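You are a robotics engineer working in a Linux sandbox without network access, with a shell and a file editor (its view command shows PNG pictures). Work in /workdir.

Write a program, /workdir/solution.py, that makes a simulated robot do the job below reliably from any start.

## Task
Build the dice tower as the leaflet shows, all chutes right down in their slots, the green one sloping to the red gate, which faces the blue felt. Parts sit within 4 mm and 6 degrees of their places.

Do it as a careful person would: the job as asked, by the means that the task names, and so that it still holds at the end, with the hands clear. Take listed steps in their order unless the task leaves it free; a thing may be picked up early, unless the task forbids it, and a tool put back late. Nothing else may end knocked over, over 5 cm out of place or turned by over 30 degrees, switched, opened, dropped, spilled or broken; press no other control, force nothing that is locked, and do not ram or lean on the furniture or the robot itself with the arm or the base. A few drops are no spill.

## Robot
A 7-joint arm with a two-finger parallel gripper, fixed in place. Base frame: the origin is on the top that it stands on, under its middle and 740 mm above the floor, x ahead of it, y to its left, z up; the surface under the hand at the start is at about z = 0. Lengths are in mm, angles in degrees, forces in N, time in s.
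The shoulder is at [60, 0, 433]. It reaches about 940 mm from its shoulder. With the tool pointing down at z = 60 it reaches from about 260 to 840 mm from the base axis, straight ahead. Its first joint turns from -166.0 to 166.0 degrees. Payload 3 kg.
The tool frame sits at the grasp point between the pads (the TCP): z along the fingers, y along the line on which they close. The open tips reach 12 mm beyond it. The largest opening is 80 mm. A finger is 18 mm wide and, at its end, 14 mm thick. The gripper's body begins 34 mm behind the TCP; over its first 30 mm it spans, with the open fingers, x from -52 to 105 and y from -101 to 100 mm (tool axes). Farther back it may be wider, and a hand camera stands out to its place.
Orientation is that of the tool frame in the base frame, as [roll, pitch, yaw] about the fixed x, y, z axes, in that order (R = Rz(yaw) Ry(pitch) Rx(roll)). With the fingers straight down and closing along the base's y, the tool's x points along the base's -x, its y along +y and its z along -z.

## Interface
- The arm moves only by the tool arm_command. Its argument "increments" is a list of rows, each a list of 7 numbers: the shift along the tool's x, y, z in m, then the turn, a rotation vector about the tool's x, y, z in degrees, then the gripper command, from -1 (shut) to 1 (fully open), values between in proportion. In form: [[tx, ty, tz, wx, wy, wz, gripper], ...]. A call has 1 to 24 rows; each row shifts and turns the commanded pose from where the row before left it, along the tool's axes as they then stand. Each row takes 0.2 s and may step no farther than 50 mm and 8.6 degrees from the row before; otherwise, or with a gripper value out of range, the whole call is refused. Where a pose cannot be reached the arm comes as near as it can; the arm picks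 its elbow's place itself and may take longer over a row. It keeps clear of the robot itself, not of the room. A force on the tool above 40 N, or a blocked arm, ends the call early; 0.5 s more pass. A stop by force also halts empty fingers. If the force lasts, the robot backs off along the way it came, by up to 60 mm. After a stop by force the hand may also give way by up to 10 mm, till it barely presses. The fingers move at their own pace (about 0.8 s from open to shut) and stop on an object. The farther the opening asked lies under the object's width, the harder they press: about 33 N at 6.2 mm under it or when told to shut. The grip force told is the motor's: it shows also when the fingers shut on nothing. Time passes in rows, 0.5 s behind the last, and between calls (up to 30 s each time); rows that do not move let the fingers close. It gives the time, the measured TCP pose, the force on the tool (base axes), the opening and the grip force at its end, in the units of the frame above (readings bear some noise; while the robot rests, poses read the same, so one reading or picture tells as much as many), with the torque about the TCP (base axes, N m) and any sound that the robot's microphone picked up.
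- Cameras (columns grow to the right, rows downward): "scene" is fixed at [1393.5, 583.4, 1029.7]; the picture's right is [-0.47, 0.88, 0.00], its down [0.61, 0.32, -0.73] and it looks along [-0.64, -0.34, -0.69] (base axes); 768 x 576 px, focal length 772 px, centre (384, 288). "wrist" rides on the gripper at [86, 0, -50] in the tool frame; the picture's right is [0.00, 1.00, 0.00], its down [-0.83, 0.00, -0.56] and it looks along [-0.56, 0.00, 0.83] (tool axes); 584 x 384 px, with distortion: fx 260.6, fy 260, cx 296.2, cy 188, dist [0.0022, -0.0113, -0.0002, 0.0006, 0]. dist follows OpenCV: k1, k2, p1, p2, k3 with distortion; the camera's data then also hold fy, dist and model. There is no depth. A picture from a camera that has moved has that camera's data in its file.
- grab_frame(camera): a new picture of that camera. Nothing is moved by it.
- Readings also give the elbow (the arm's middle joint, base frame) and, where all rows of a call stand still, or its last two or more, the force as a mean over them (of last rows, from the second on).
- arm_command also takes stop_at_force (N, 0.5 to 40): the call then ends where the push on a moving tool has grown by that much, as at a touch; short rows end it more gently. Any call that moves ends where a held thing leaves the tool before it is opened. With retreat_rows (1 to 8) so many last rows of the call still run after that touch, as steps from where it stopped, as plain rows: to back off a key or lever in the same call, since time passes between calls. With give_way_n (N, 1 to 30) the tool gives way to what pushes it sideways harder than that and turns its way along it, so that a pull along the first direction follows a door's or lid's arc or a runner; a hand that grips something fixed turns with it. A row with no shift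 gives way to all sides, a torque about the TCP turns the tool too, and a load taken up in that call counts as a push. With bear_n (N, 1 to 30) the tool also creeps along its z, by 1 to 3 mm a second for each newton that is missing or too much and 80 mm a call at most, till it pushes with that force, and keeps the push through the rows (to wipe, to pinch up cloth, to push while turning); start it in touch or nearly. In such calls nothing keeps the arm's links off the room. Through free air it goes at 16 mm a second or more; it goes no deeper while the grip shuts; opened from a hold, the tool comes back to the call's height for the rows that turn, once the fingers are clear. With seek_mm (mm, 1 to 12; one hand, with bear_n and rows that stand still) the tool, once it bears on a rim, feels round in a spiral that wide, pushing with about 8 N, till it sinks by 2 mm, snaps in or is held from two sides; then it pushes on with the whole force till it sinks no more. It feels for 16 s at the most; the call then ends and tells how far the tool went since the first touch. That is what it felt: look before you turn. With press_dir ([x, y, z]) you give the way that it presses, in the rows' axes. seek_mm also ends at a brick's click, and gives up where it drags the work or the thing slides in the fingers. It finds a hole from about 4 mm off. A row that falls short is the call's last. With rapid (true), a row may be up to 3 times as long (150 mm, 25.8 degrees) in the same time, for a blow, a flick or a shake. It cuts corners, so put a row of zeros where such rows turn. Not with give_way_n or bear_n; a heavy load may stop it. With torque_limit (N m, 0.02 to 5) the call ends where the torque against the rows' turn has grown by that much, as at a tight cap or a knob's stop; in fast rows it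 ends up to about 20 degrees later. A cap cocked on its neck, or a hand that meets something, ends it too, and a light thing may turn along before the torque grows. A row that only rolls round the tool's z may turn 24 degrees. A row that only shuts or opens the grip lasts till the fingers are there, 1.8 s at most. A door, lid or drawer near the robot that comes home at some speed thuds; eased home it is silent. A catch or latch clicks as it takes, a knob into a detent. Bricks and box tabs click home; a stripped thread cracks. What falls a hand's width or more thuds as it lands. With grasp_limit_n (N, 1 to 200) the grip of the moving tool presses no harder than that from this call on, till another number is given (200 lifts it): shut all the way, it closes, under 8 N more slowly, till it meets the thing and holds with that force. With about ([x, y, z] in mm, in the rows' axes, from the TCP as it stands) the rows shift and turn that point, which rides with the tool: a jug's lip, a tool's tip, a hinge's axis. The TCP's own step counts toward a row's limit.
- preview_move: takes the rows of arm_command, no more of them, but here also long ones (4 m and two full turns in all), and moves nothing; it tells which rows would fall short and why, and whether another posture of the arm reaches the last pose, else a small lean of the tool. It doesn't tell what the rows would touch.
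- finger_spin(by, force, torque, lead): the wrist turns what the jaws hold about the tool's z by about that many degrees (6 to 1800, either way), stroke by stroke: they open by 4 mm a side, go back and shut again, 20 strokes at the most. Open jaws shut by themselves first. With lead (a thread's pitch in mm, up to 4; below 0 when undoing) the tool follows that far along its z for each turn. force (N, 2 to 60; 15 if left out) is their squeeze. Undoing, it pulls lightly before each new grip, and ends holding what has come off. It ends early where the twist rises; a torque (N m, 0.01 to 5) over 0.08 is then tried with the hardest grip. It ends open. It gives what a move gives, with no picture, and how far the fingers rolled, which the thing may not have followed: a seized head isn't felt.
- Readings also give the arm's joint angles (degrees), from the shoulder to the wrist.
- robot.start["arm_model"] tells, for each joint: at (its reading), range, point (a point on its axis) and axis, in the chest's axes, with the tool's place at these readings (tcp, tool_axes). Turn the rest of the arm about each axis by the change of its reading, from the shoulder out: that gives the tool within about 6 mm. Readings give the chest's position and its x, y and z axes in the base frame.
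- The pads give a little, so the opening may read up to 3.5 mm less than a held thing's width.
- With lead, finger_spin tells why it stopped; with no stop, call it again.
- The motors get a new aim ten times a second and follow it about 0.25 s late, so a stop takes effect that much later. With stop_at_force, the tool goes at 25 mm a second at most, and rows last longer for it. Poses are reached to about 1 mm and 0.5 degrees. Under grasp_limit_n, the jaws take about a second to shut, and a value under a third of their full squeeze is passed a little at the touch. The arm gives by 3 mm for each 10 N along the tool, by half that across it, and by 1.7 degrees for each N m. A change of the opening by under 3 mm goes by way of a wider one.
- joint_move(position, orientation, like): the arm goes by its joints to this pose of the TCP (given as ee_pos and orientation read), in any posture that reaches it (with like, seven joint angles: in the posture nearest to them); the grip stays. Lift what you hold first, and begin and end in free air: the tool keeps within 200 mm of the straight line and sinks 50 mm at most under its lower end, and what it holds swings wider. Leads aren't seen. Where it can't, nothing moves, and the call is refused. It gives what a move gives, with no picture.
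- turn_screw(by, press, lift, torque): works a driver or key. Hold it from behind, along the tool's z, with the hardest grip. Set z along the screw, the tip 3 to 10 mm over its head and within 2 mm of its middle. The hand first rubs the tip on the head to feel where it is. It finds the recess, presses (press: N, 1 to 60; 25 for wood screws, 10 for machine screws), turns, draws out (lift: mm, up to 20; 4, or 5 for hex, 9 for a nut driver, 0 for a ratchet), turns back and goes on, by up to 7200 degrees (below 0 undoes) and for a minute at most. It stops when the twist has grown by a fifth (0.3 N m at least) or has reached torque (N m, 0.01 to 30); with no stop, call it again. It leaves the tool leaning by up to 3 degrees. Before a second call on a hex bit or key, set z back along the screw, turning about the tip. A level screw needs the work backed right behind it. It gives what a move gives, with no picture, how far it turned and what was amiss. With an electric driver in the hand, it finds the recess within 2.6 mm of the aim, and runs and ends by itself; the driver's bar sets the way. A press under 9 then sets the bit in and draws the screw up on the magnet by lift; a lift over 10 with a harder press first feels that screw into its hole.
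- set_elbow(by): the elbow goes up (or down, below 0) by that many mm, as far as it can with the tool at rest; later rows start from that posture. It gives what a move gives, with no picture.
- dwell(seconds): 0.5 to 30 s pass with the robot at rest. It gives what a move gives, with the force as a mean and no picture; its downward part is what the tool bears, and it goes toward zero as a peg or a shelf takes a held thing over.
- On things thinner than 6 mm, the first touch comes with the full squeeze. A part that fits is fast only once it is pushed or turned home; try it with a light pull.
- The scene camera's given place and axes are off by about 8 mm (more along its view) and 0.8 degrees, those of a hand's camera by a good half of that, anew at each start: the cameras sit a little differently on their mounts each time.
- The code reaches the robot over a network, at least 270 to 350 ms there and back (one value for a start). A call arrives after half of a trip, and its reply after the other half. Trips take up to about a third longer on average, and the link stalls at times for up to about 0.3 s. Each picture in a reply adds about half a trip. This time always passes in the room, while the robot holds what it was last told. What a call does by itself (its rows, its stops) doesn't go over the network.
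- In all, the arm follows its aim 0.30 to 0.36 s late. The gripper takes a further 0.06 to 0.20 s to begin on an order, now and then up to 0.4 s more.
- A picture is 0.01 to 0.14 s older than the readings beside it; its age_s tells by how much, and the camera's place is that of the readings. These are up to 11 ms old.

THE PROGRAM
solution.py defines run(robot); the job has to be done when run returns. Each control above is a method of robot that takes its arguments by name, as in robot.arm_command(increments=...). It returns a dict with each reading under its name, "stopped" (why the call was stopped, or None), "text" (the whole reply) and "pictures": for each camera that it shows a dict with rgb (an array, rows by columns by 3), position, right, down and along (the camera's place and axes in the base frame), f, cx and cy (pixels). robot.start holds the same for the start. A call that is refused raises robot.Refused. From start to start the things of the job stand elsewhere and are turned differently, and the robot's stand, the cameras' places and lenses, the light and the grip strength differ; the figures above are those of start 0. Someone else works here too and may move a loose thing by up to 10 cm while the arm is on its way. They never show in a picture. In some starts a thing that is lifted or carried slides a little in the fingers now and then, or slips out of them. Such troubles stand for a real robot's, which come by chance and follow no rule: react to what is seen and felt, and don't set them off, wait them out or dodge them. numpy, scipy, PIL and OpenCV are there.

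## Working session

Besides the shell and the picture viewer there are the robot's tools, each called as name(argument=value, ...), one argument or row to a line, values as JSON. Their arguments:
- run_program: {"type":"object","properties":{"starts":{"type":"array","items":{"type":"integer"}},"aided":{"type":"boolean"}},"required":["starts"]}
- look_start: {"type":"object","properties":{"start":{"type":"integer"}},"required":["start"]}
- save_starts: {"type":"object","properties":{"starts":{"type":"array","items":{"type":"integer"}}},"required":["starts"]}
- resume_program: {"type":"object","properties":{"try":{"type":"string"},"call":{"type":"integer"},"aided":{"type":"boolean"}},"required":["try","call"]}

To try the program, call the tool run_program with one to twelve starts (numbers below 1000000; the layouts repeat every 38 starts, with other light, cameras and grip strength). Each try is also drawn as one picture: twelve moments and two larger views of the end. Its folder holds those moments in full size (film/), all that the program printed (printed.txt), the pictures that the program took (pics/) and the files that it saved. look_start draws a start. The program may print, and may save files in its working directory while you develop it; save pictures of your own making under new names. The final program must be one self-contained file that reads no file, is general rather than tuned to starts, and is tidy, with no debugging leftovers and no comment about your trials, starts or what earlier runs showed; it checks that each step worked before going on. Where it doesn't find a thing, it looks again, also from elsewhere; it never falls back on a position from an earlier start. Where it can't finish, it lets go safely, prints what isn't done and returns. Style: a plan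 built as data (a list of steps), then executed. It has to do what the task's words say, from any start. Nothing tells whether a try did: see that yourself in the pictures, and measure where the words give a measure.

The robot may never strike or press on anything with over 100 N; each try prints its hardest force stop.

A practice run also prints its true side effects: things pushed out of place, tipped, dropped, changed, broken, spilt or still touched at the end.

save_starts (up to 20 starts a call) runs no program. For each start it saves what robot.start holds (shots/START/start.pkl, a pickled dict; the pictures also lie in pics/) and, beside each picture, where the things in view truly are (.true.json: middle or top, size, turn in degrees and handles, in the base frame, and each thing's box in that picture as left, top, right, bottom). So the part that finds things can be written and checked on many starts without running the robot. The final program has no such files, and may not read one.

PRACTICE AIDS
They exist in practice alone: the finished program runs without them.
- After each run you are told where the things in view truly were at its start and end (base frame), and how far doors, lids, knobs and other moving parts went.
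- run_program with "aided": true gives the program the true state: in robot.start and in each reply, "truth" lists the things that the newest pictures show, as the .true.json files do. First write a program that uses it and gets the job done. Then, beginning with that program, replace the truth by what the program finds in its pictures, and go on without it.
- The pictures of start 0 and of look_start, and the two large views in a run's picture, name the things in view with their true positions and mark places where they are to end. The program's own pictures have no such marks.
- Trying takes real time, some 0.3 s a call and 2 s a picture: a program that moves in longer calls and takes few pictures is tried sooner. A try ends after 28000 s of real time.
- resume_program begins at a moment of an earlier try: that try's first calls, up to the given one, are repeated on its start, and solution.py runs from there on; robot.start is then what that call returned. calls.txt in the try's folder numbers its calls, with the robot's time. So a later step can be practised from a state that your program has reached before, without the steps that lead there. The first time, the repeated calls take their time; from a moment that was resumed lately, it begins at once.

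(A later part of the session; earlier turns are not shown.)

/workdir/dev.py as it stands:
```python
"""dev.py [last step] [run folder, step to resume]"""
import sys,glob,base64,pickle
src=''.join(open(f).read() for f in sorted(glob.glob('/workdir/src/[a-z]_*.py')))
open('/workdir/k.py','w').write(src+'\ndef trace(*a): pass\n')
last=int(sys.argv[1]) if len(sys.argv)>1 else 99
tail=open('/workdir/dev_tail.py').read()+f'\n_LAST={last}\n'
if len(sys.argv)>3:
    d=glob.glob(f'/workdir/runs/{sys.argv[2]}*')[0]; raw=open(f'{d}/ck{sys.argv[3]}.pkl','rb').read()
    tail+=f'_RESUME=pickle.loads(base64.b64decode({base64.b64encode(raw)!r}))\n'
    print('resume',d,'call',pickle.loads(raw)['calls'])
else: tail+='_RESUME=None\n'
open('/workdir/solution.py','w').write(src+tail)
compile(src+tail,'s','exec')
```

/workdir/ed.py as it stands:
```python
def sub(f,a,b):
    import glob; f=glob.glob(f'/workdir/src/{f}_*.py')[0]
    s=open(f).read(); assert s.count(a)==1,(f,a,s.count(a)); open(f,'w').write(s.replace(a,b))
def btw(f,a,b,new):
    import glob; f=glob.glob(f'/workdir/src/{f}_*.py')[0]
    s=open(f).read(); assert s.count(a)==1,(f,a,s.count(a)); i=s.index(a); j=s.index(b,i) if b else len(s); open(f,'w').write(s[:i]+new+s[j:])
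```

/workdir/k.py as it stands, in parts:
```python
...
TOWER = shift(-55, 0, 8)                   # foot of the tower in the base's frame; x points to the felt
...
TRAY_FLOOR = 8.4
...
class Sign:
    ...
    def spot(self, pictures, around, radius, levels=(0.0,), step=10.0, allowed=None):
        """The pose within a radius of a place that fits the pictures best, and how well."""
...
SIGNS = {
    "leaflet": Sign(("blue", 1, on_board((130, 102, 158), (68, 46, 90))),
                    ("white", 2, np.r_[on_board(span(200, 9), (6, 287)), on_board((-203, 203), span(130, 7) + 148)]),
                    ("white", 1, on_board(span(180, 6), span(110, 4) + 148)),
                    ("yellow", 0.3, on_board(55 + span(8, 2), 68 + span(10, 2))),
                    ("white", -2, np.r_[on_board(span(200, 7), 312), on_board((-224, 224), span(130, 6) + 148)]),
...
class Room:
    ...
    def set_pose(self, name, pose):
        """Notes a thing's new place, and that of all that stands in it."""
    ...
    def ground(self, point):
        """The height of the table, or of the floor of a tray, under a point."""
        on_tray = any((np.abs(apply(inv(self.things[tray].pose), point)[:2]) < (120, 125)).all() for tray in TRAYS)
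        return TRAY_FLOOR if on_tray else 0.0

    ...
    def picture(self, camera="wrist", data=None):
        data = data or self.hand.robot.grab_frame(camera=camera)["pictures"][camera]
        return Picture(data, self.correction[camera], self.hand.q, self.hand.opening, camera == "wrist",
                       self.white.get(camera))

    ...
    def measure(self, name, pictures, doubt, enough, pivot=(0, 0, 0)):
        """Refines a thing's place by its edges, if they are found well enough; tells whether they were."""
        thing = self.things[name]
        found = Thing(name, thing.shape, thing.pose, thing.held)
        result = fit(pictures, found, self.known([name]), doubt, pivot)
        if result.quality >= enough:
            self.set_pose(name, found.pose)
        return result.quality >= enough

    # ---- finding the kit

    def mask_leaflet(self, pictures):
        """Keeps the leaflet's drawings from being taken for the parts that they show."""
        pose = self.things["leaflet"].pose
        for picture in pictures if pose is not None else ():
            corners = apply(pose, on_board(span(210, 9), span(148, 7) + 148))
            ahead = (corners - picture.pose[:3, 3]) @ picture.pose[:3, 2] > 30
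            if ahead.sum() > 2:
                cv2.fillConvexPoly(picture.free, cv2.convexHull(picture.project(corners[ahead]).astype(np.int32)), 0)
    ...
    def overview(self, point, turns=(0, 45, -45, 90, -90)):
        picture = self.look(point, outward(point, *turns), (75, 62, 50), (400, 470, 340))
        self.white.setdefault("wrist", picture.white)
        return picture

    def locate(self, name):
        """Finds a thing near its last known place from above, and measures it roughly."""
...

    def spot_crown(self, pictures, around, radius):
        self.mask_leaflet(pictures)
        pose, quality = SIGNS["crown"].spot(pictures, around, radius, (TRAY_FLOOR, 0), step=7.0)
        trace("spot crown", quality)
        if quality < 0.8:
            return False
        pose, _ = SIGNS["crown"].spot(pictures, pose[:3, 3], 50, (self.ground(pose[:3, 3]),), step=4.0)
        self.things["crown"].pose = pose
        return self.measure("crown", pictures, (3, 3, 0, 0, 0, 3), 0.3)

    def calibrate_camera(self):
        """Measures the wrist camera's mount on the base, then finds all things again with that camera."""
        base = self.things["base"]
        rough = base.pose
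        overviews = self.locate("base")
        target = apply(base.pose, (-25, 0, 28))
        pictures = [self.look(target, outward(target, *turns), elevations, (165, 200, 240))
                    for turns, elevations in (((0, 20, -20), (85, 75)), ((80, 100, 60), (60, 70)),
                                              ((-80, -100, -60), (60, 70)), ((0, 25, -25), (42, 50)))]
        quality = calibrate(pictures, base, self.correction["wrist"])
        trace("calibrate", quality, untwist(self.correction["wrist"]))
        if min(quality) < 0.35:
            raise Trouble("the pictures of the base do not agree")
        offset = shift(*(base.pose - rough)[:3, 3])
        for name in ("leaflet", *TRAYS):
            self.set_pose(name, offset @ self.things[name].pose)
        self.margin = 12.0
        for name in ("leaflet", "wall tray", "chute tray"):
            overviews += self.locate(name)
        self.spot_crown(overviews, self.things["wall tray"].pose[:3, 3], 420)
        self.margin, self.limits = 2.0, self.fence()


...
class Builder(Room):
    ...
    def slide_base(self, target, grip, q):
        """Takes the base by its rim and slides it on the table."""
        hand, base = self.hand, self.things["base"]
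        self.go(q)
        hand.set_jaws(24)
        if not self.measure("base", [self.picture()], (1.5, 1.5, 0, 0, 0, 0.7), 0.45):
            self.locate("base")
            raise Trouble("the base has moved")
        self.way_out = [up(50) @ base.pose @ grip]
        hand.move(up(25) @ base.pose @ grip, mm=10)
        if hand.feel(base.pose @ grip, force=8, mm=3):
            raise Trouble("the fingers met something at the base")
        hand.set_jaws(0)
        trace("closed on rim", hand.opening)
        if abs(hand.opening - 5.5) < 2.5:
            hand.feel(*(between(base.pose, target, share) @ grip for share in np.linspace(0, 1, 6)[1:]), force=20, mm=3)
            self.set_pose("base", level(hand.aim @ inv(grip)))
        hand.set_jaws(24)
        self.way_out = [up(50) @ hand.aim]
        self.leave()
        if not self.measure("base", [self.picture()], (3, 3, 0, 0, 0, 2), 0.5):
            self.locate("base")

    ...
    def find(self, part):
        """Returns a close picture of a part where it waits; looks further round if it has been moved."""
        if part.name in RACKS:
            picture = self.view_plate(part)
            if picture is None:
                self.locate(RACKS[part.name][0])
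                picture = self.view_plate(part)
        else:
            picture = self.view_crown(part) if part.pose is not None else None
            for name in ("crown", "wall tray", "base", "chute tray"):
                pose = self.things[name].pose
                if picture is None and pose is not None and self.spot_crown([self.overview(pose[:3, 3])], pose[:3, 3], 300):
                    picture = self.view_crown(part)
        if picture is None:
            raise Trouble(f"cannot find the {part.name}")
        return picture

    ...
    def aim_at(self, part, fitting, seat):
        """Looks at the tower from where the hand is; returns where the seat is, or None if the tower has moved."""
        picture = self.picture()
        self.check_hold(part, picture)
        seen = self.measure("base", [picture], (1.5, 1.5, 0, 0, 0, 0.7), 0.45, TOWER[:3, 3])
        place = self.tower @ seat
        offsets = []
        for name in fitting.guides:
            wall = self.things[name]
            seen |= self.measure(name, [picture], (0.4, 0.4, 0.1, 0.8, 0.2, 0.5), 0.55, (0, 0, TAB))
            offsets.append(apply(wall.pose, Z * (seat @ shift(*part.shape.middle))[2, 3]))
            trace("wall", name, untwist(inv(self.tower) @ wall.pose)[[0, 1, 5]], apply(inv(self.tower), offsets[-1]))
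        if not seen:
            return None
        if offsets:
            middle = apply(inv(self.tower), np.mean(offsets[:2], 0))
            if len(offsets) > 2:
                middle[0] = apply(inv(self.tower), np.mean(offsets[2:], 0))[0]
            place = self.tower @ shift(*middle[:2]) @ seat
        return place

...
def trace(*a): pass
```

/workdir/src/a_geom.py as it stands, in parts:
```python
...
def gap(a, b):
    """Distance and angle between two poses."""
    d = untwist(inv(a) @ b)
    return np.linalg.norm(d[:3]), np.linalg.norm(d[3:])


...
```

View /workdir/runs/014_start0/film.png

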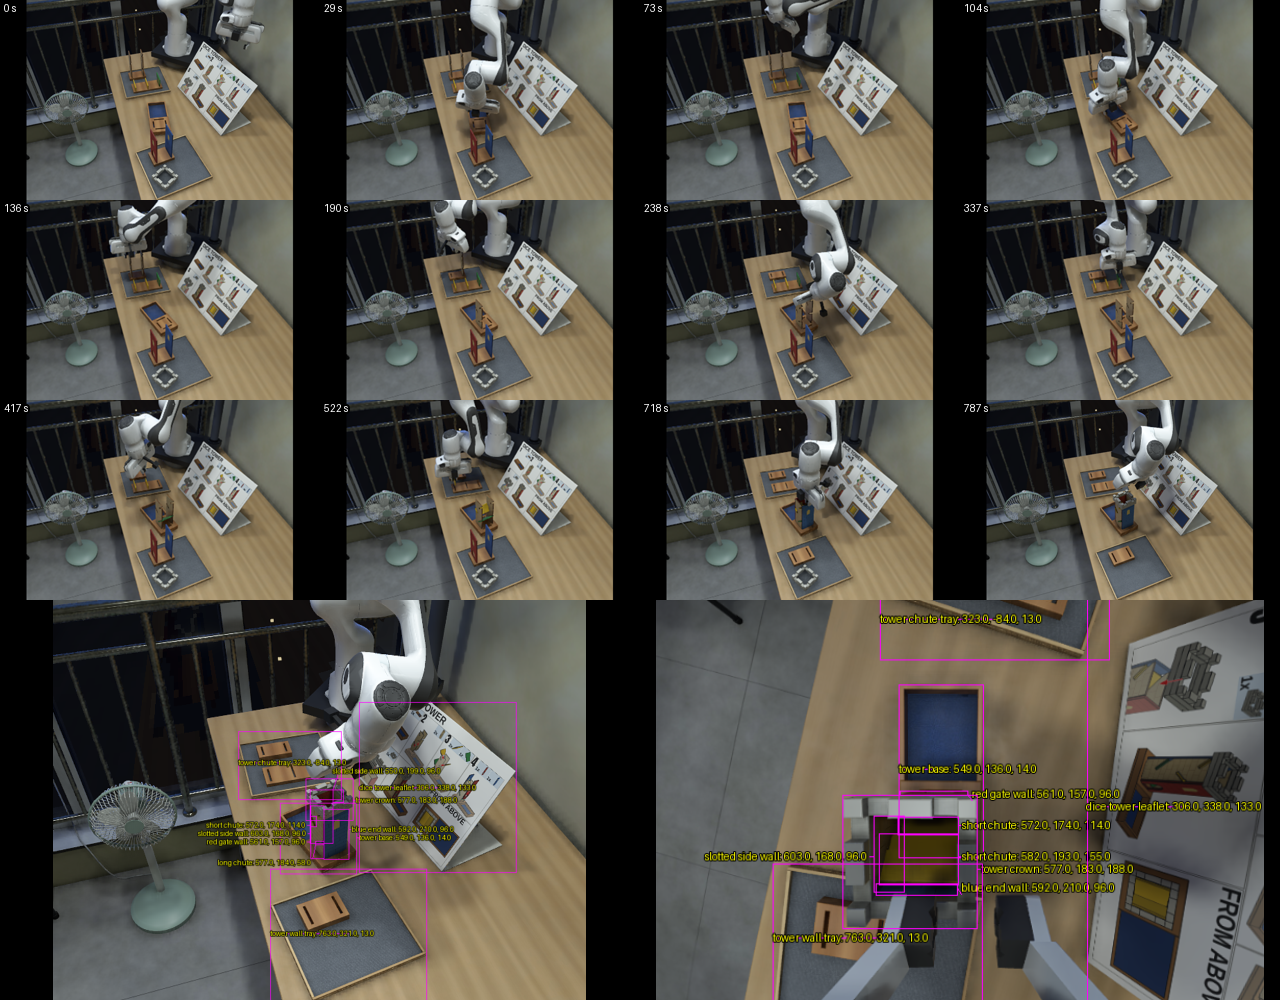

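```bash
cd /workdir; for s in 0 1 3 23; do echo "=== $s"; cat runs/014_start$s/printed.txt; grep -E "====|feel|press|TROUBLE|SOUND|slide|reach|spot|closed|TRUTH" runs/014_start$s/trace.txt | cut -c1-150; done > v/t.txt; grep -v TRUTH v/t.txt | head -330
```

```text
=== 0
[1] ==== step 0 find the kit t 1.20 cpu 1.63
[5] spot leaflet 0.88
[5] spot base 0.84
[5] spot chute tray 0.98
[5] spot wall tray 0.97
[6] ==== step 1 measure the camera's mount t 21.30 cpu 13.75
[9] spot base 0.98
[24] spot leaflet 0.78
[27] spot wall tray 0.97
[31] spot chute tray 0.97
[31] spot crown 0.71
[32] ==== step 2 set the base to hand t 72.60 cpu 24.44
[32] reach 0.00
[32] slide base [ 0.  0.  0. -0.  0. 26.] 0.61
[40] closed on rim 5.80
[44] reach 0.63
[45] ==== step 3 stand the first side wall t 104.30 cpu 27.90
[59] closed 4.50
[73] feel True [0. 0.] 0.89 [-0.67 -0.14  0.89 -0.1   0.16  0.22]
[78] press True 1.10
[81] ==== step 4 stand the second side wall t 184.20 cpu 36.63
[93] closed 4.60
[105] feel True [0. 0.] 20.22 [ 0.05  0.89 20.22 -0.15 -0.22  0.15]
[106] feel True [-1.2  0. ] 20.32 [-1.42  0.46 20.32  0.   -0.22  0.18]
[107] feel True [1.2 0. ] 20.42 [ 0.63  0.3  20.42 -0.15 -0.22  0.15]
[108] feel True [ 0.  -1.2] 20.32 [-0.1  -0.61 20.32 -0.08 -0.22  0.12]
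[109] feel True [0.  1.2] 20.22 [-0.14  1.59 20.22 -0.15 -0.22  0.05]
[110] feel True [-1.2 -1.2] 20.12 [-2.04 -0.84 20.12 -0.08 -0.02  0.12]
[111] feel True [-1.2  1.2] 20.22 [-1.63  1.98 20.22 -0.08 -0.22  0.12]
[112] feel True [ 1.2 -1.2] 20.32 [ 0.39 -0.73 20.32 -0.08 -0.12  0.12]
[113] feel True [1.2 1.2] 20.52 [ 0.72  1.74 20.52 -0.08 -0.22  0.12]
[114] feel True [-2.4  0. ] 20.32 [-3.33  0.44 20.32 -0.08 -0.12  0.12]
[115] feel True [2.4 0. ] 20.32 [ 1.43  0.53 20.32 -0.08 -0.22  0.12]
[116] feel True [-2.4 -1.2] 20.32 [-3.01 -0.52 20.32 -0.15 -0.12  0.15]
[117] feel True [-2.4  1.2] 20.42 [-3.22  2.1  20.42 -0.15 -0.22  0.15]
[118] feel True [ 2.4 -1.2] 20.32 [ 1.41 -0.63 20.32 -0.15 -0.22  0.15]
[119] feel True [2.4 1.2] 20.42 [ 1.68  1.49 20.42 -0.08 -0.22  0.12]
[120] feel True [-3.6  0. ] 20.32 [-4.33  0.63 20.32 -0.15 -0.22  0.15]
[121] feel True [3.6 0. ] 20.22 [ 2.7   0.14 20.22 -0.15 -0.22  0.15]
[123] feel True [ 0.  -2.4] 0.92 [-1.56 -1.98  0.92 -0.15 -0.12  0.25]
[128] press True 1.12
[131] ==== step 5 slide in the green chute t 319.40 cpu 43.21
[145] closed 4.50
[160] feel True [0. 0.] 0.28 [ 0.44  0.42  0.28  0.1  -0.24  0.06]
[165] press True 0.34
[168] ==== step 6 slide in the middle chute t 410.00 cpu 50.75
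[181] closed 4.70
[194] feel True [0. 0.] -0.57 [ 0.38 -0.53 -0.57  0.3   0.09 -0.02]
[199] press True -0.92
[202] ==== step 7 slide in the top chute t 489.60 cpu 56.96
[215] closed 4.80
[228] feel True [0. 0.] -0.61 [-0.54  0.62 -0.61 -0.    0.22  0.13]
[233] press True 0.15
[236] ==== step 8 stand the red gate wall t 566.10 cpu 62.52
[248] closed 4.50
[260] feel True [0. 0.] 18.87 [ 0.24  0.65 18.87  0.    0.17 -0.02]
[261] feel True [-1.2  0. ] 17.37 [-0.55  0.41 17.37 -0.    0.17  0.08]
[262] feel True [1.2 0. ] 20.37 [ 1.68  0.64 20.37  0.    0.07 -0.12]
[263] feel True [ 0.  -1.2] 20.37 [ 0.75 -0.73 20.37  0.    0.07 -0.12]
[264] feel True [0.  1.2] 18.37 [ 0.02  1.45 18.37 -0.1   0.27 -0.02]
[265] feel True [-1.2 -1.2] 20.27 [-0.7  -0.43 20.27  0.    0.07 -0.12]
[267] feel True [-1.2  1.2] 0.77 [ 0.04  1.06  0.77 -0.    0.07  0.08]
[272] press True 1.40
[275] ==== step 9 stand the blue wall t 657.80 cpu 69.59
[288] closed 4.50
[300] feel False [0. 0.] 11.30 [ 0.18  0.05 11.3   0.   -0.08  0.18]
[305] press True 1.40
[308] ==== step 10 put on the crown t 723.30 cpu 74.88
[311] spot crown 0.93
[324] closed 11.20
[336] feel True [0. 0.] 1.25 [ 0.45  0.77  1.25 -0.03 -0.24 -0.05]
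=== 1
[1] ==== step 0 find the kit t 1.20 cpu 1.75
[5] spot leaflet 0.81
[5] spot base 1.00
[5] spot chute tray 0.99
[5] spot wall tray 1.00
[6] ==== step 1 measure the camera's mount t 14.60 cpu 6.97
[9] spot base 0.94
[24] spot leaflet 0.79
[27] spot wall tray 0.94
[30] spot chute tray 0.96
[30] spot crown 0.78
[31] ==== step 2 set the base to hand t 61.40 cpu 17.28
[31] reach 0.00
[31] slide base [  0. -20.  -0.   0.   0.  13.] 0.62
[38] closed on rim 5.90
[42] reach 0.71
[43] ==== step 3 stand the first side wall t 87.70 cpu 20.81
[57] closed 4.80
[69] feel True [0. 0.] 20.56 [ 0.11 -0.29 20.56  0.19 -0.12 -0.29]
[71] feel True [-1.2  0. ] 1.16 [-1.02 -1.1   1.16 -0.   -0.12 -0.12]
[76] press True 1.24
[79] ==== step 4 stand the second side wall t 158.20 cpu 26.00
[90] closed 4.60
[102] feel True [0. 0.] 1.00 [-0.16  0.4   1.   -0.28  0.04 -0.06]
[107] press True 1.27
[110] ==== step 5 slide in the green chute t 221.60 cpu 31.18
[123] closed 4.50
[137] feel True [0. 0.] -0.16 [-0.86 -0.37 -0.16 -0.   -0.06 -0.03]
[142] press True -0.44
[145] ==== step 6 slide in the middle chute t 299.60 cpu 36.25
[159] closed 4.80
[172] feel True [0. 0.] -0.23 [-0.21 -0.23 -0.23 -0.1   0.32  0.1 ]
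[177] press True -0.51
[180] ==== step 7 slide in the top chute t 370.80 cpu 41.15
[194] closed 4.50
[206] feel True [0. 0.] -0.61 [-0.79 -0.23 -0.61  0.1   0.07  0.12]
[211] press True -0.73
[214] ==== step 8 stand the red gate wall t 440.90 cpu 45.55
[228] closed 4.80
[240] feel True [0. 0.] 0.73 [ 0.64  0.35  0.73  0.   -0.01  0.14]
[245] press True 1.20
[248] ==== step 9 stand the blue wall t 504.80 cpu 50.17
[259] closed 4.80
[272] feel False [0. 0.] 10.93 [-0.56  0.59 10.93  0.2   0.18  0.24]
[277] press True 1.20
[280] ==== step 10 put on the crown t 566.80 cpu 56.14
[283] spot crown 0.93
[296] closed 11.00
[308] feel True [0. 0.] 1.53 [ 0.66  0.02  1.53 -0.02  0.2   0.15]
=== 3
[1] ==== step 0 find the kit t 1.20 cpu 1.72
[5] spot leaflet 0.85
[5] spot base 0.95
[5] spot chute tray 0.99
[5] spot wall tray 0.99
[6] ==== step 1 measure the camera's mount t 14.00 cpu 6.11
[9] spot base 0.99
[24] spot leaflet 0.77
[27] spot wall tray 0.96
[31] spot chute tray 0.97
[31] spot crown 0.90
[32] ==== step 2 set the base to hand t 66.00 cpu 17.41
[32] reach 0.00
[32] slide base [  0. -20.   0.   0.  -0.  13.] 0.62
[39] closed on rim 5.80
[43] reach 0.71
[44] ==== step 3 stand the first side wall t 92.80 cpu 21.22
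[57] closed 4.60
[69] feel True [0. 0.] 0.92 [ 0.75  0.08  0.92 -0.1   0.08  0.16]
[74] press True 1.40
[77] ==== step 4 stand the second side wall t 165.20 cpu 28.32
[88] closed 4.50
[101] feel True [0. 0.] 0.54 [-0.86  1.34  0.54 -0.1   0.01 -0.13]
[106] press True 1.40
[109] ==== step 5 slide in the green chute t 231.10 cpu 33.99
[123] closed 4.70
[137] feel True [0. 0.] 30.18 [-1.19  0.07 30.18  0.3  -0.05  0.18]
[138] feel True [-1.  0.] 34.36 [-2.09 -0.54 34.36  0.2   0.09  0.18]
[140] feel True [1. 0.] -0.42 [-0.09  0.01 -0.42  0.2   0.09  0.18]
[145] press True -0.67
[148] ==== step 6 slide in the middle chute t 324.80 cpu 40.69
[163] closed 4.20
[175] feel True [0. 0.] -0.69 [ 0.15 -0.33 -0.69 -0.1  -0.03 -0.16]
[180] press True -0.49
[183] ==== step 7 slide in the top chute t 404.30 cpu 48.51
[195] closed 4.40
[209] feel True [0. 0.] -1.31 [-0.21  0.81 -1.31  0.1   0.22  0.13]
[214] press True -1.28
[217] ==== step 8 stand the red gate wall t 475.80 cpu 53.94
[231] closed 4.60
[244] feel True [0. 0.] 0.78 [-0.02  0.31  0.78  0.    0.03 -0.37]
[249] press True 1.10
[252] ==== step 9 stand the blue wall t 544.00 cpu 59.05
[265] closed 4.60
[277] feel False [0. 0.] 11.91 [ 0.03 -0.29 11.91  0.1  -0.14 -0.17]
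[282] press True 1.40
[285] ==== step 10 put on the crown t 603.70 cpu 62.88
[298] closed 10.80
[310] feel True [0. 0.] 1.71 [ 0.1  -0.16  1.71  0.11 -0.02 -0.  ]
=== 23
[1] ==== step 0 find the kit t 1.20 cpu 1.66
[5] spot leaflet 0.88
[5] spot base 1.00
[5] spot chute tray 0.93
[5] spot wall tray 1.00
[6] ==== step 1 measure the camera's mount t 14.60 cpu 6.24
[9] spot base 0.96
[24] spot leaflet 0.78
[27] spot wall tray 0.92
[30] spot chute tray 0.98
[30] spot crown 0.79
[31] ==== step 2 set the base to hand t 63.70 cpu 16.93
[31] reach 0.00
[31] slide base [ 40.   0.   0.   0.   0. -26.] 0.53
[38] closed on rim 5.50
[42] reach 0.68
[43] ==== step 3 stand the first side wall t 96.60 cpu 23.62
[57] closed 4.40
[69] feel True [0. 0.] 0.96 [-0.43  0.09  0.96  0.09  0.01 -0.05]
[74] press True 1.25
[77] ==== step 4 stand the second side wall t 168.00 cpu 29.11
[88] closed 4.60
[100] feel True [0. 0.] 0.91 [-0.5   0.23  0.91 -0.    0.17  0.06]
[105] press True 1.30
[108] ==== step 5 slide in the green chute t 231.30 cpu 33.77
[121] closed 4.50
[135] feel True [0. 0.] -0.10 [-0.17  0.2  -0.1  -0.1  -0.08  0.18]
[140] press True 0.05
[143] ==== step 6 slide in the middle chute t 314.70 cpu 43.25
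[155] closed 4.60
[167] feel True [0. 0.] -0.80 [-0.56  0.36 -0.8   0.1   0.05  0.11]
[172] press True -0.86
[175] ==== step 7 slide in the top chute t 384.30 cpu 47.10
[188] closed 4.60
[201] feel True [0. 0.] -0.62 [-0.96  0.09 -0.62  0.1  -0.13 -0.25]
[206] press True -0.48
[209] ==== step 8 stand the red gate wall t 457.60 cpu 51.18
[221] closed 4.60
[234] feel True [0. 0.] 1.01 [ 0.61  0.38  1.01 -0.2   0.02 -0.12]
[239] press True 1.40
[242] ==== step 9 stand the blue wall t 526.20 cpu 55.17
[253] closed 4.30
[266] feel True [0. 0.] 19.02 [ 0.69 -0.45 19.02  0.1  -0.16 -0.23]
[267] feel True [-1.2  0. ] 20.72 [-1.1  -0.68 20.72  0.1  -0.16 -0.23]
[268] feel False [1.2 0. ] 11.52 [ 1.54  0.28 11.52  0.1  -0.16 -0.23]
[273] press True 1.30
[276] ==== step 10 put on the crown t 596.10 cpu 60.85
[279] spot crown 0.97
[290] closed 10.70
[302] feel True [0. 0.] 0.96 [ 0.56 -0.51  0.96  0.07  0.28 -0.09]
```

```bash
cd /workdir && sed -n '/step 4/,/feel/p' runs/014_start0/trace.txt | cut -c1-190; sed -n '/feel True \[ 0.  -2.4/,/step 5/p' runs/014_start0/trace.txt | cut -c1-190;  grep -E "===|TRUTH" v/t.txt | grep -v "====" | cut -c1-130 | awk '{$2="";$3=""; print}' | head -130
```

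```text
[81] ==== step 4 stand the second side wall t 184.20 cpu 36.63
[82]   hop [  32.3   -3.5  -41.4  143.4  -15.3   42.9 -106.3] [503.6 -84.8 295.5] 0.00 186.90
[83]   hop [  41.9  -27.5  -76.9  163.4  -43.7   47.8 -160.8] [ 323.3 -129.8  215.5] 0.00 189.40
[85] pic 20 wrist
[85]   fit 25 second side wall  pics [20] q 0.55 n 215 [ 0.66  0.59 -0.01 -0.07  0.05 -0.86] [0.25 0.38 0.1  0.13 0.08 0.34]
[85]   fit 26 second side wall  pics [20] q 0.85 n 223 [-0.71 -0.47 -0.01  0.08 -0.06 -0.81] [0.18 0.25 0.1  0.12 0.07 0.27]
[85] grip second side wall [  0.     0.   162.98   0.   -40.     0.  ] -0.04 [  62.64  -26.91  -78.76  163.51  -58.64   73.7  -185.  ]
[86]   hop [  48.5  -20.9  -52.3  154.8  -45.8   77.8 -180.3] [ 348.  -106.4  295. ] 0.00 195.70
[87]   hop [  61.8  -24.8  -77.5  163.7  -57.5   72.2 -185.7] [ 278.7 -118.2  216.4] 0.00 197.70
[90] pic 21 wrist
[90]   fit 27 second side wall  pics [21] q 0.86 n 96 [-0.4   0.19 -0.01  0.24 -0.03  0.16] [0.53 0.19 0.1  0.09 0.09 0.13]
[90]   fit 28 second side wall  pics [20 21] q 0.84 n 318 [ 0.55  0.04 -0.08  0.02  0.02  0.02] [0.16 0.16 0.08 0.07 0.07 0.11]
[93] closed 4.60
[94] pic 22 wrist
[94] in hand [-0.01 -0.84 -0.12 -0.05 -0.02  0.37]
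[97] pic 23 wrist
[97]   TRUTH held slotted side wall err(tool) [-0.22 -1.21 -0.44] tilt 0 est 0.31 yaw -138.00 est -138.23
[97]   fit 29 second side wall held pics [23] q 0.86 n 67 [-2.28  0.26  0.69  0.45 -0.   -0.17] [1.65 0.14 0.91 0.08 1.27 0.24]
[98]   hop [  37.8   -5.6  -14.1  138.2  -28.8  106.5 -189.4] [355.4  13.2 391.6] 4.50 218.20
[99]   hop [   8.2   36.8   23.7  101.4  -31.    84.7 -193. ] [550.  198.4 216. ] 4.50 220.60
[101] pic 24 wrist
[101]   TRUTH held slotted side wall err(tool) [-0.09 -0.2  -0.2 ] tilt 0 est 0.16 yaw -120.00 est -120.49
[101]   fit 30 second side wall held pics [24] q 0.86 n 65 [-1.65  0.23  0.63  0.47  0.26 -0.16] [1.55 0.15 0.33 0.08 1.3  0.24]
[101]   fit 31 base  pics [24] q 0.62 n 105 [ 0.78  1.95  0.    0.   -0.    0.43] [0.19 0.5  0.   0.   0.   0.29]
[104] pic 25 wrist
[104]   TRUTH held slotted side wall err(tool) [-0.12 -1.05 -0.52] tilt 0 est 0.19 yaw -120.00 est -120.51
[104]   fit 32 second side wall held pics [25] q 0.88 n 64 [-1.65  0.24 -0.56  0.47 -0.22 -0.16] [1.75 0.15 0.4  0.08 1.6  0.24]
[104]   fit 33 base  pics [25] q 0.63 n 137 [-0.14  0.63  0.    0.   -0.   -0.39] [0.13 0.34 0.   0.   0.   0.22]
[105] STOP arm_command stopped in row 9: the force on the tool changed by as much a [0.40 0.00 1.20] [-0.02 0.05 0.04]
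[105] feel True [0. 0.] 20.22 [ 0.05  0.89 20.22 -0.15 -0.22  0.15]
[123] feel True [ 0.  -2.4] 0.92 [-1.56 -1.98  0.92 -0.15 -0.12  0.25]
[128] STOP arm_command stopped in row 8: the force on the tool changed by as much a [-0.70 -0.70 1.70] [0.00 -0.04 0.02]
[128] press True 1.12
[130] pic 26 wrist
[130]   fit 34 second side wall  pics [26] q 0.82 n 84 [-0.02 -0.64  0.21  0.4  -0.02 -0.15] [0.48 0.28 0.72 0.11 0.3  0.17]
[131] ==== step 5 slide in the green chute t 319.40 cpu 43.21
===  
[63]   slotted side wall err(tool) [ 1.04 -0.78 -0.27] tilt 0 est 0.31 yaw 43.00 est 42.48
[69]   slotted side wall err(tool) [-0.72 0.27 0.43] tilt 0 est 0.08 yaw -121.00 est -120.79
[72]   slotted side wall err(tool) [-1.02 1.06 0.6 ] tilt 0 est 0.07 yaw -121.00 est -120.81
[97]   slotted side wall err(tool) [-0.22 -1.21 -0.44] tilt 0 est 0.31 yaw -138.00 est -138.23
[101]   slotted side wall err(tool) [-0.09 -0.2 -0.2 ] tilt 0 est 0.16 yaw -120.00 est -120.49
[104]   slotted side wall err(tool) [-0.12 -1.05 -0.52] tilt 0 est 0.19 yaw -120.00 est -120.51
[149]   long chute err(tool) [-0.12 0.9 -0.07] tilt 0 est 0.16 yaw 42.00 est 41.97
[154]   long chute err(tool) [ 0.21 0.37 -0.04] tilt 45 est 44.91 yaw -30.00 est -30.45
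[157]   long chute err(tool) [ 0.49 0.25 -0.42] tilt 45 est 44.95 yaw -30.00 est -29.96
[185]   short chute err(tool) [-0.73 -0.93 0.79] tilt 0 est 0.09 yaw 42.00 est 42.39
[189]   short chute err(tool) [0.02 0.48 0.37] tilt 45 est 44.70 yaw 150.00 est 149.94
[192]   short chute err(tool) [0.25 0.48 0.49] tilt 45 est 44.74 yaw 150.00 est 149.51
[219]   short chute err(tool) [-1.15 1.43 0.39] tilt 0 est 0.08 yaw 42.00 est 42.00
[223]   short chute err(tool) [-1.36 0.31 0.16] tilt 45 est 45.01 yaw 150.00 est 149.50
[226]   short chute err(tool) [-1.64 0.12 -0.04] tilt 45 est 45.03 yaw 150.00 est 149.49
[252]   red gate wall err(tool) [-0.4 1.16 0.29] tilt 0 est 0.20 yaw 51.00 est 50.70
[256]   red gate wall err(tool) [ 1.51 1.2 -0.05] tilt 0 est 0.18 yaw -31.00 est -30.98
[259]   red gate wall err(tool) [ 1.72 1.11 -0.52] tilt 0 est 0.17 yaw -31.00 est -30.99
[292]   blue end wall err(tool) [-0.77 1.15 0.25] tilt 0 est 0.23 yaw 51.00 est 50.52
[296]   blue end wall err(tool) [ 0.55 0.86 -0.25] tilt 0 est 0.09 yaw -30.00 est -30.50
[299]   blue end wall err(tool) [-0.14 0.81 0.57] tilt 0 est 0.10 yaw -30.00 est -30.50
[328]   tower crown err(tool) [-0.47 -0.85 0.01] tilt 0 est 0.14 yaw 72.00 est 72.20
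[332]   tower crown err(tool) [-2.17 0.23 -0.24] tilt 0 est 0.09 yaw -30.00 est -30.54
[335]   tower crown err(tool) [-1.13 0.35 -0.43] tilt 0 est 0.21 yaw -30.00 est -30.60
===  
[61]   slotted side wall err(tool) [ 0.57 0.15 -0.27] tilt 0 est 0.08 yaw -161.00 est -161.00
[65]   slotted side wall err(tool) [ 0.32 -1.21 -0.3 ] tilt 0 est 0.21 yaw 135.00 est 135.03
[68]   slotted side wall err(tool) [ 0.01 -0.99 0.08] tilt 0 est 0.23 yaw 135.00 est 134.52
[94]   slotted side wall err(tool) [0.38 0.03 0.13] tilt 0 est 0.37 yaw 19.00 est 18.69
[98]   slotted side wall err(tool) [0.42 0.33 0.7 ] tilt 0 est 0.21 yaw 135.00 est 134.73
[101]   slotted side wall err(tool) [0.38 0.69 0.52] tilt 0 est 0.22 yaw 135.00 est 134.69
[127]   long chute err(tool) [ 1.42 -0.36 0.14] tilt 0 est 0.06 yaw -161.00 est -161.20
[131]   long chute err(tool) [-0.1 -0.43 0.65] tilt 45 est 45.04 yaw 45.00 est 44.84
[134]   long chute err(tool) [-0.74 -0.77 0.99] tilt 45 est 45.03 yaw 45.00 est 44.82
[163]   short chute err(tool) [ 0.4 -0.09 0.73] tilt 0 est 0.19 yaw -161.00 est -160.90
[167]   short chute err(tool) [ 0.44 -0.46 0.52] tilt 45 est 44.83 yaw -135.00 est -135.14
[170]   short chute err(tool) [ 0.85 -0.18 0.2 ] tilt 45 est 44.83 yaw -135.00 est -135.14
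[198]   short chute err(tool) [ 0.62 -0.5 0.18] tilt 0 est 0.17 yaw -161.00 est -160.83
[201]   short chute err(tool) [0.29 0.43 0.68] tilt 45 est 45.00 yaw -136.00 est -135.63
[204]   short chute err(tool) [0.47 0.3 0.25] tilt 45 est 45.00 yaw -136.00 est -135.61
[232]   red gate wall err(tool) [-0.17 0.59 0.38] tilt 0 est 0.08 yaw -177.00 est -176.66
[236]   red gate wall err(tool) [-1.02 -0.12 -0.21] tilt 0 est 0.04 yaw -135.00 est -135.42
[239]   red gate wall err(tool) [-1.24 -0.2 -0.12] tilt 0 est 0.11 yaw -135.00 est -134.95
[263]   blue end wall err(tool) [ 0.23 0.82 -0.08] tilt 0 est 0.03 yaw -176.00 est -176.46
[268]   blue end wall err(tool) [ 1.29 0.38 -0.14] tilt 0 est 0.32 yaw 45.00 est 44.94
[271]   blue end wall err(tool) [ 1.41 0.18 -0.01] tilt 0 est 0.29 yaw 45.00 est 44.97
[300]   tower crown err(tool) [-0.38 1.4 0.71] tilt 0 est 0.11 yaw 121.00 est 31.38
[304]   tower crown err(tool) [0.83 0.14 0.36] tilt 0 est 0.34 yaw 45.00 est -45.16
[307]   tower crown err(tool) [ 0.81 -0.01 -0.19] tilt 0 est 0.19 yaw 45.00 est -45.20
===  
[61]   slotted side wall err(tool) [-0.8 -0.62 -0.25] tilt 0 est 0.25 yaw 1.00 est 0.48
[65]   slotted side wall err(tool) [ 0.9 0.88 -0.07] tilt 0 est 0.29 yaw -167.00 est -167.18
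[68]   slotted side wall err(tool) [ 0.19 -0.3 -0.2 ] tilt 0 est 0.27 yaw -167.00 est -167.18
[92]   slotted side wall err(tool) [1.36 0.14 0.16] tilt 0 est 0.19 yaw -180.00 est -179.60
[97]   slotted side wall err(tool) [ 0.79 0.38 -0.11] tilt 0 est 0.21 yaw -167.00 est -166.73
[100]   slotted side wall err(tool) [ 0.56 -0.04 0.08] tilt 0 est 0.22 yaw -167.00 est -166.74
[127]   long chute err(tool) [-0.85 -0.35 -0.08] tilt 0 est 0.04 yaw 0.00 est 0.33
[132]   long chute err(tool) [-0.04 -0.31 0.95] tilt 45 est 45.13 yaw 103.00 est 103.03
[135]   long chute err(tool) [ 0.55 -0.48 1.28] tilt 45 est 45.14 yaw 103.00 est 103.03
[167]   short chute err(tool) [ 0.5 0.39 -0.17] tilt 0 est 0.01 yaw 1.00 est 0.61
[170]   short chute err(tool) [ 0.24 -0.54 -0.28] tilt 45 est 44.95 yaw -77.00 est -77.21
[173]   short chute err(tool) [ 0.8 -0.59 -0.31] tilt 45 est 44.95 yaw -77.00 est -77.23
[199]   short chute err(tool) [ 0.34 0.25 -0.01] tilt 0 est 0.02 yaw 0.00 est 0.44
[203]   short chute err(tool) [-1.49 0.99 0.82] tilt 45 est 45.02 yaw 103.00 est 102.82
[206]   short chute err(tool) [-0.86 0.3 1.02] tilt 45 est 45.03 yaw 103.00 est 102.80
[235]   red gate wall err(tool) [0.57 0.47 0.38] tilt 0 est 0.13 yaw 11.00 est 11.19
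[240]   red gate wall err(tool) [-0. -0.35 0.34] tilt 0 est 0.20 yaw -78.00 est -77.52
[243]   red gate wall err(tool) [-0.5 -0.88 -0.4 ] tilt 0 est 0.09 yaw -77.00 est -77.52
[269]   blue end wall err(tool) [0.72 0.42 0.07] tilt 0 est 0.25 yaw 11.00 est 11.43
[273]   blue end wall err(tool) [ 0.41 -0.05 -0.21] tilt 0 est 0.24 yaw -77.00 est -77.31
[276]   blue end wall err(tool) [ 0.37 -0.22 0.32] tilt 0 est 0.26 yaw -77.00 est -77.31
[302]   tower crown err(tool) [ 0.07 -0.5 0.08] tilt 0 est 0.40 yaw -79.00 est 11.03
[306]   tower crown err(tool) [-0.29 -0.45 0.67] tilt 0 est 0.18 yaw -77.00 est 12.75
[309]   tower crown err(tool) [ 0.37 0.45 -0.1 ] tilt 0 est 0.15 yaw -77.00 est 12.73
===  
[61]   slotted side wall err(tool) [-0.79 0.55 0.24] tilt 0 est 0.04 yaw 171.00 est 170.89
[65]   slotted side wall err(tool) [0.73 1.12 0.16] tilt 0 est 0.04 yaw 76.00 est 76.05
[68]   slotted side wall err(tool) [0.32 0.39 0.63] tilt 0 est 0.05 yaw 76.00 est 76.05
[92]   slotted side wall err(tool) [ 0.36 0.13 -0.38] tilt 0 est 0.04 yaw -9.00 est -9.49
[96]   slotted side wall err(tool) [0.44 1.12 0.27] tilt 0 est 0.31 yaw 76.00 est 75.83
[99]   slotted side wall err(tool) [0.44 0.61 0.19] tilt 0 est 0.20 yaw 76.00 est 75.83
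[125]   long chute err(tool) [0.93 0.21 0.08] tilt 0 est 0.12 yaw 171.00 est 171.12
[129]   long chute err(tool) [ 0.96 -0.02 0.85] tilt 45 est 45.14 yaw 166.00 est 165.80
[132]   long chute err(tool) [ 0.66 -0.26 0.61] tilt 45 est 45.15 yaw 166.00 est 165.80
[159]   short chute err(tool) [0.15 0.32 0.51] tilt 0 est 0.21 yaw 171.00 est 170.45
[162]   short chute err(tool) [-0.01 -0.17 0.37] tilt 45 est 45.01 yaw 166.00 est 165.60
[165]   short chute err(tool) [0.55 0.38 0.68] tilt 45 est 45.00 yaw 166.00 est 165.59
[192]   short chute err(tool) [ 1.1 -0.03 0.09] tilt 0 est 0.21 yaw 171.00 est 170.50
[196]   short chute err(tool) [ 0.7 -0.2 0.67] tilt 45 est 45.00 yaw 166.00 est 165.92
[199]   short chute err(tool) [0.24 0.06 0.75] tilt 45 est 44.98 yaw 166.00 est 165.92
[225]   red gate wall err(tool) [-1.21 0.15 -0.35] tilt 0 est 0.51 yaw 172.00 est 171.82
[229]   red gate wall err(tool) [-1.37 0.32 -0.17] tilt 0 est 0.12 yaw 165.00 est 165.45
[232]   red gate wall err(tool) [-0.73 -0.95 0.36] tilt 1 est 0.53 yaw 166.00 est 165.84
[257]   blue end wall err(tool) [-0.5 0.83 0.15] tilt 0 est 0.06 yaw 172.00 est 172.17
[262]   blue end wall err(tool) [-0.53 0.78 0.69] tilt 0 est 0.10 yaw 166.00 est 165.89
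[265]   blue end wall err(tool) [-0.11 0.46 -0.02] tilt 0 est 0.09 yaw 166.00 est 165.90
[294]   tower crown err(tool) [-0.78 -0.05 0.07] tilt 0 est 0.15 yaw 171.00 est 81.17
[298]   tower crown err(tool) [-0.51 1.07 0.91] tilt 0 est 0.11 yaw 76.00 est -13.81
[301]   tower crown err(tool) [-0.12 1.14 0.21] tilt 0 est 0.36 yaw 76.00 est -14.01
```

```bash
cd /workdir && grep -E "fit [0-9]+ base" runs/014_start0/trace.txt | cut -c1-150 | sed -n '10,40p'; python3 show.py 014_start0 f31,30 f33,32 f34 p19
```

```text
[37]   fit 13 base  pics [11] q 0.69 n 294 [-0.17  0.58  0.   -0.   -0.   -0.09] [0.05 0.05 0.   0.   0.   0.05]
[44]   fit 14 base  pics [12] q 0.68 n 292 [-1.5   1.38  0.   -0.    0.   -1.12] [0.05 0.06 0.   0.   0.   0.05]
[69]   fit 21 base  pics [17] q 0.76 n 147 [-0.   -1.12  0.   -0.    0.   -0.05] [0.15 0.15 0.   0.   0.   0.17]
[72]   fit 23 base  pics [18] q 0.74 n 148 [ 0.24  0.02  0.   -0.    0.   -0.04] [0.15 0.14 0.   0.   0.   0.16]
[101]   fit 31 base  pics [24] q 0.62 n 105 [ 0.78  1.95  0.    0.   -0.    0.43] [0.19 0.5  0.   0.   0.   0.29]
[104]   fit 33 base  pics [25] q 0.63 n 137 [-0.14  0.63  0.    0.   -0.   -0.39] [0.13 0.34 0.   0.   0.   0.22]
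[154]   fit 40 base  pics [31] q 0.77 n 177 [-0.68 -2.23 -0.    0.   -0.    0.48] [0.13 0.18 0.   0.   0.   0.13]
[157]   fit 44 base  pics [32] q 0.75 n 165 [ 0.52 -0.25 -0.    0.    0.    0.03] [0.12 0.13 0.   0.   0.   0.1 ]
[189]   fit 53 base  pics [38] q 0.77 n 150 [ 0.03 -0.53 -0.   -0.    0.   -0.19] [0.12 0.2  0.   0.   0.   0.11]
[192]   fit 57 base  pics [39] q 0.78 n 116 [-0.27  0.04 -0.   -0.    0.   -0.01] [0.18 0.18 0.   0.   0.   0.11]
[223]   fit 66 base  pics [45] q 0.84 n 110 [ 0.15  1.19  0.   -0.   -0.   -0.34] [0.21 0.2  0.   0.   0.   0.14]
[226]   fit 70 base  pics [46] q 0.81 n 107 [-0.07  0.38  0.   -0.   -0.   -0.06] [0.19 0.16 0.   0.   0.   0.12]
[256]   fit 79 base  pics [52] q 0.79 n 138 [ 0.22  0.43 -0.   -0.   -0.   -0.01] [0.19 0.2  0.   0.   0.   0.12]
[259]   fit 81 base  pics [53] q 0.78 n 173 [-0.11 -0.43 -0.   -0.    0.    0.02] [0.13 0.2  0.   0.   0.   0.12]
[296]   fit 88 base  pics [59] q 0.77 n 112 [-0.55 -1.93 -0.    0.    0.    0.2 ] [0.16 0.23 0.   0.   0.   0.14]
[299]   fit 90 base  pics [60] q 0.73 n 127 [ 0.13  0.22  0.    0.   -0.   -0.09] [0.14 0.23 0.   0.   0.   0.13]
[332]   fit 98 base  pics [67] q 0.70 n 108 [ 0.99  0.94 -0.   -0.    0.    0.34] [0.26 0.37 0.   0.   0.   0.21]
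[335]   fit 104 base  pics [68] q 0.68 n 106 [-0.17  0.13 -0.   -0.    0.   -0.06] [0.24 0.38 0.   0.   0.   0.21]
```

View /workdir/v/a.jpg

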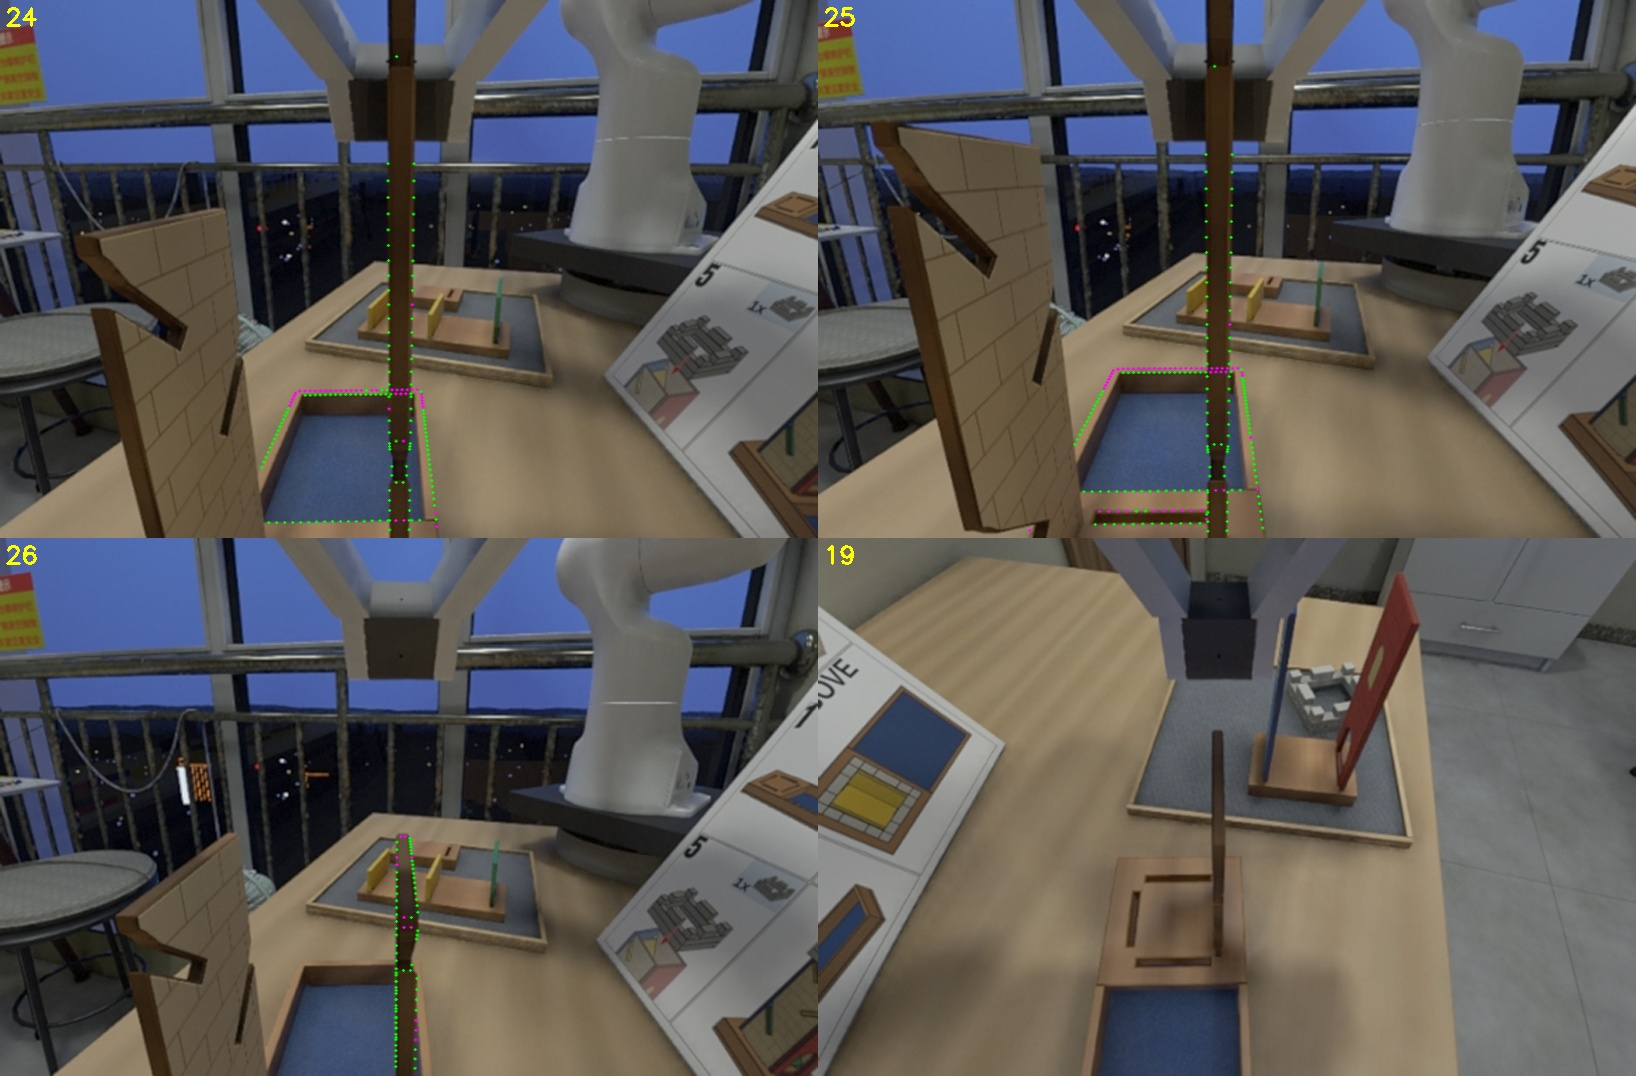

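```bash
cd /workdir && python3 - <<'E'
from ed import *
sub('g','''    # ---- finding the kit
''','''    def confirm_base(self, picture):
        """Tells whether a picture shows the base near its place; a small change counts only in part."""
        before = self.things["base"].pose
        if not self.measure("base", [picture], (1.5, 1.5, 0, 0, 0, 0.7), 0.45, TOWER[:3, 3]):
            return False
        distance, angle = gap(before @ TOWER, self.tower)
        if distance < 3 and angle < 1.5:
            self.set_pose("base", before)
            self.measure("base", [picture], (0.15, 0.15, 0, 0, 0, 0.12), 0.0, TOWER[:3, 3])
        return True

    # ---- finding the kit
''')
btw('g','    def spot_crown(','    def calibrate_camera','''    def spot_crown(self, picture, around, radius):
        self.mask_leaflet([picture])
        pose, quality = SIGNS["crown"].spot([picture], around, radius, (TRAY_FLOOR, 0), step=7.0)
        trace("spot crown", quality)
        if quality < 0.8:
            return False
        pose, _ = SIGNS["crown"].spot([picture], pose[:3, 3], 50, (self.ground(pose[:3, 3]),), step=4.0)
        self.things["crown"].pose = pose
        return self.measure("crown", [picture], (3, 3, 0, 0, 0, 3), 0.3)

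''')
sub('g','''        for name in ("leaflet", "wall tray", "chute tray"):
            overviews += self.locate(name)
        self.spot_crown(overviews, self.things["wall tray"].pose[:3, 3], 420)
''','''        self.locate("leaflet")
        overviews = self.locate("wall tray") + overviews + self.locate("chute tray")
        any(self.spot_crown(picture, self.things["wall tray"].pose[:3, 3], 420) for picture in overviews)
''')
sub('h','self.spot_crown([self.overview(pose[:3, 3])], pose[:3, 3], 300)','self.spot_crown(self.overview(pose[:3, 3]), pose[:3, 3], 300)')
sub('h','''        seen = self.measure("base", [picture], (1.5, 1.5, 0, 0, 0, 0.7), 0.45, TOWER[:3, 3])''','''        seen = self.confirm_base(picture)''')
sub('h','''        if not self.measure("base", [self.picture()], (1.5, 1.5, 0, 0, 0, 0.7), 0.45):''','''        if not self.confirm_base(self.picture()):''')
E
cat > rep.py <<'E'
"""rep.py run-prefix: one block per start"""
import sys,glob,re,numpy as np
for d in sorted(glob.glob(f'/workdir/runs/{sys.argv[1]}*'),key=lambda d:int(re.findall(r'start(\d+)',d)[0])):
    s=int(re.findall(r'start(\d+)',d)[0]); out=[]; feels=0; t=''
    for l in open(d+'/trace.txt'):
        l=l.rstrip()
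        if '====' in l:
            if feels>1: out.append(f'hops{feels}')
            feels=0; t=l.split(' t ')[1]; out.append('|'+l.split()[3])
        elif '] feel' in l: feels+=1
        elif 'TRUTH' in l:
            e=np.array(re.findall(r'err\(tool\) \[(.*?)\]',l)[0].split(),float); tl=re.findall(r'tilt (\S+) est (\S+)',l)[0]
            if np.abs(e).max()>2.4 or abs(float(tl[0])-float(tl[1]))>1.2: out.append(f'SLIDE{l.split()[0]}{e.round(1).tolist()} tilt {tl[0]}/{tl[1]}')
        elif 'TROUBLE' in l or 'SOUND' in l or 'NOTE' in l or ('STOP' in l and 'force on the tool changed' not in l): out.append(l[:150])
        elif 'slide base' in l: out.append('shift')
        elif 'spot' in l and float(l.split()[-1])<(.7 if 'leaflet' in l else .8): out.append(l)
    if feels>1: out.append(f'hops{feels}')
    print(s,f'(L{s%38})',' '.join(out),'t',t,'::',open(d+'/printed.txt').read().strip()[:300])
E
python3 dev.py
```

```text
(no output)
```

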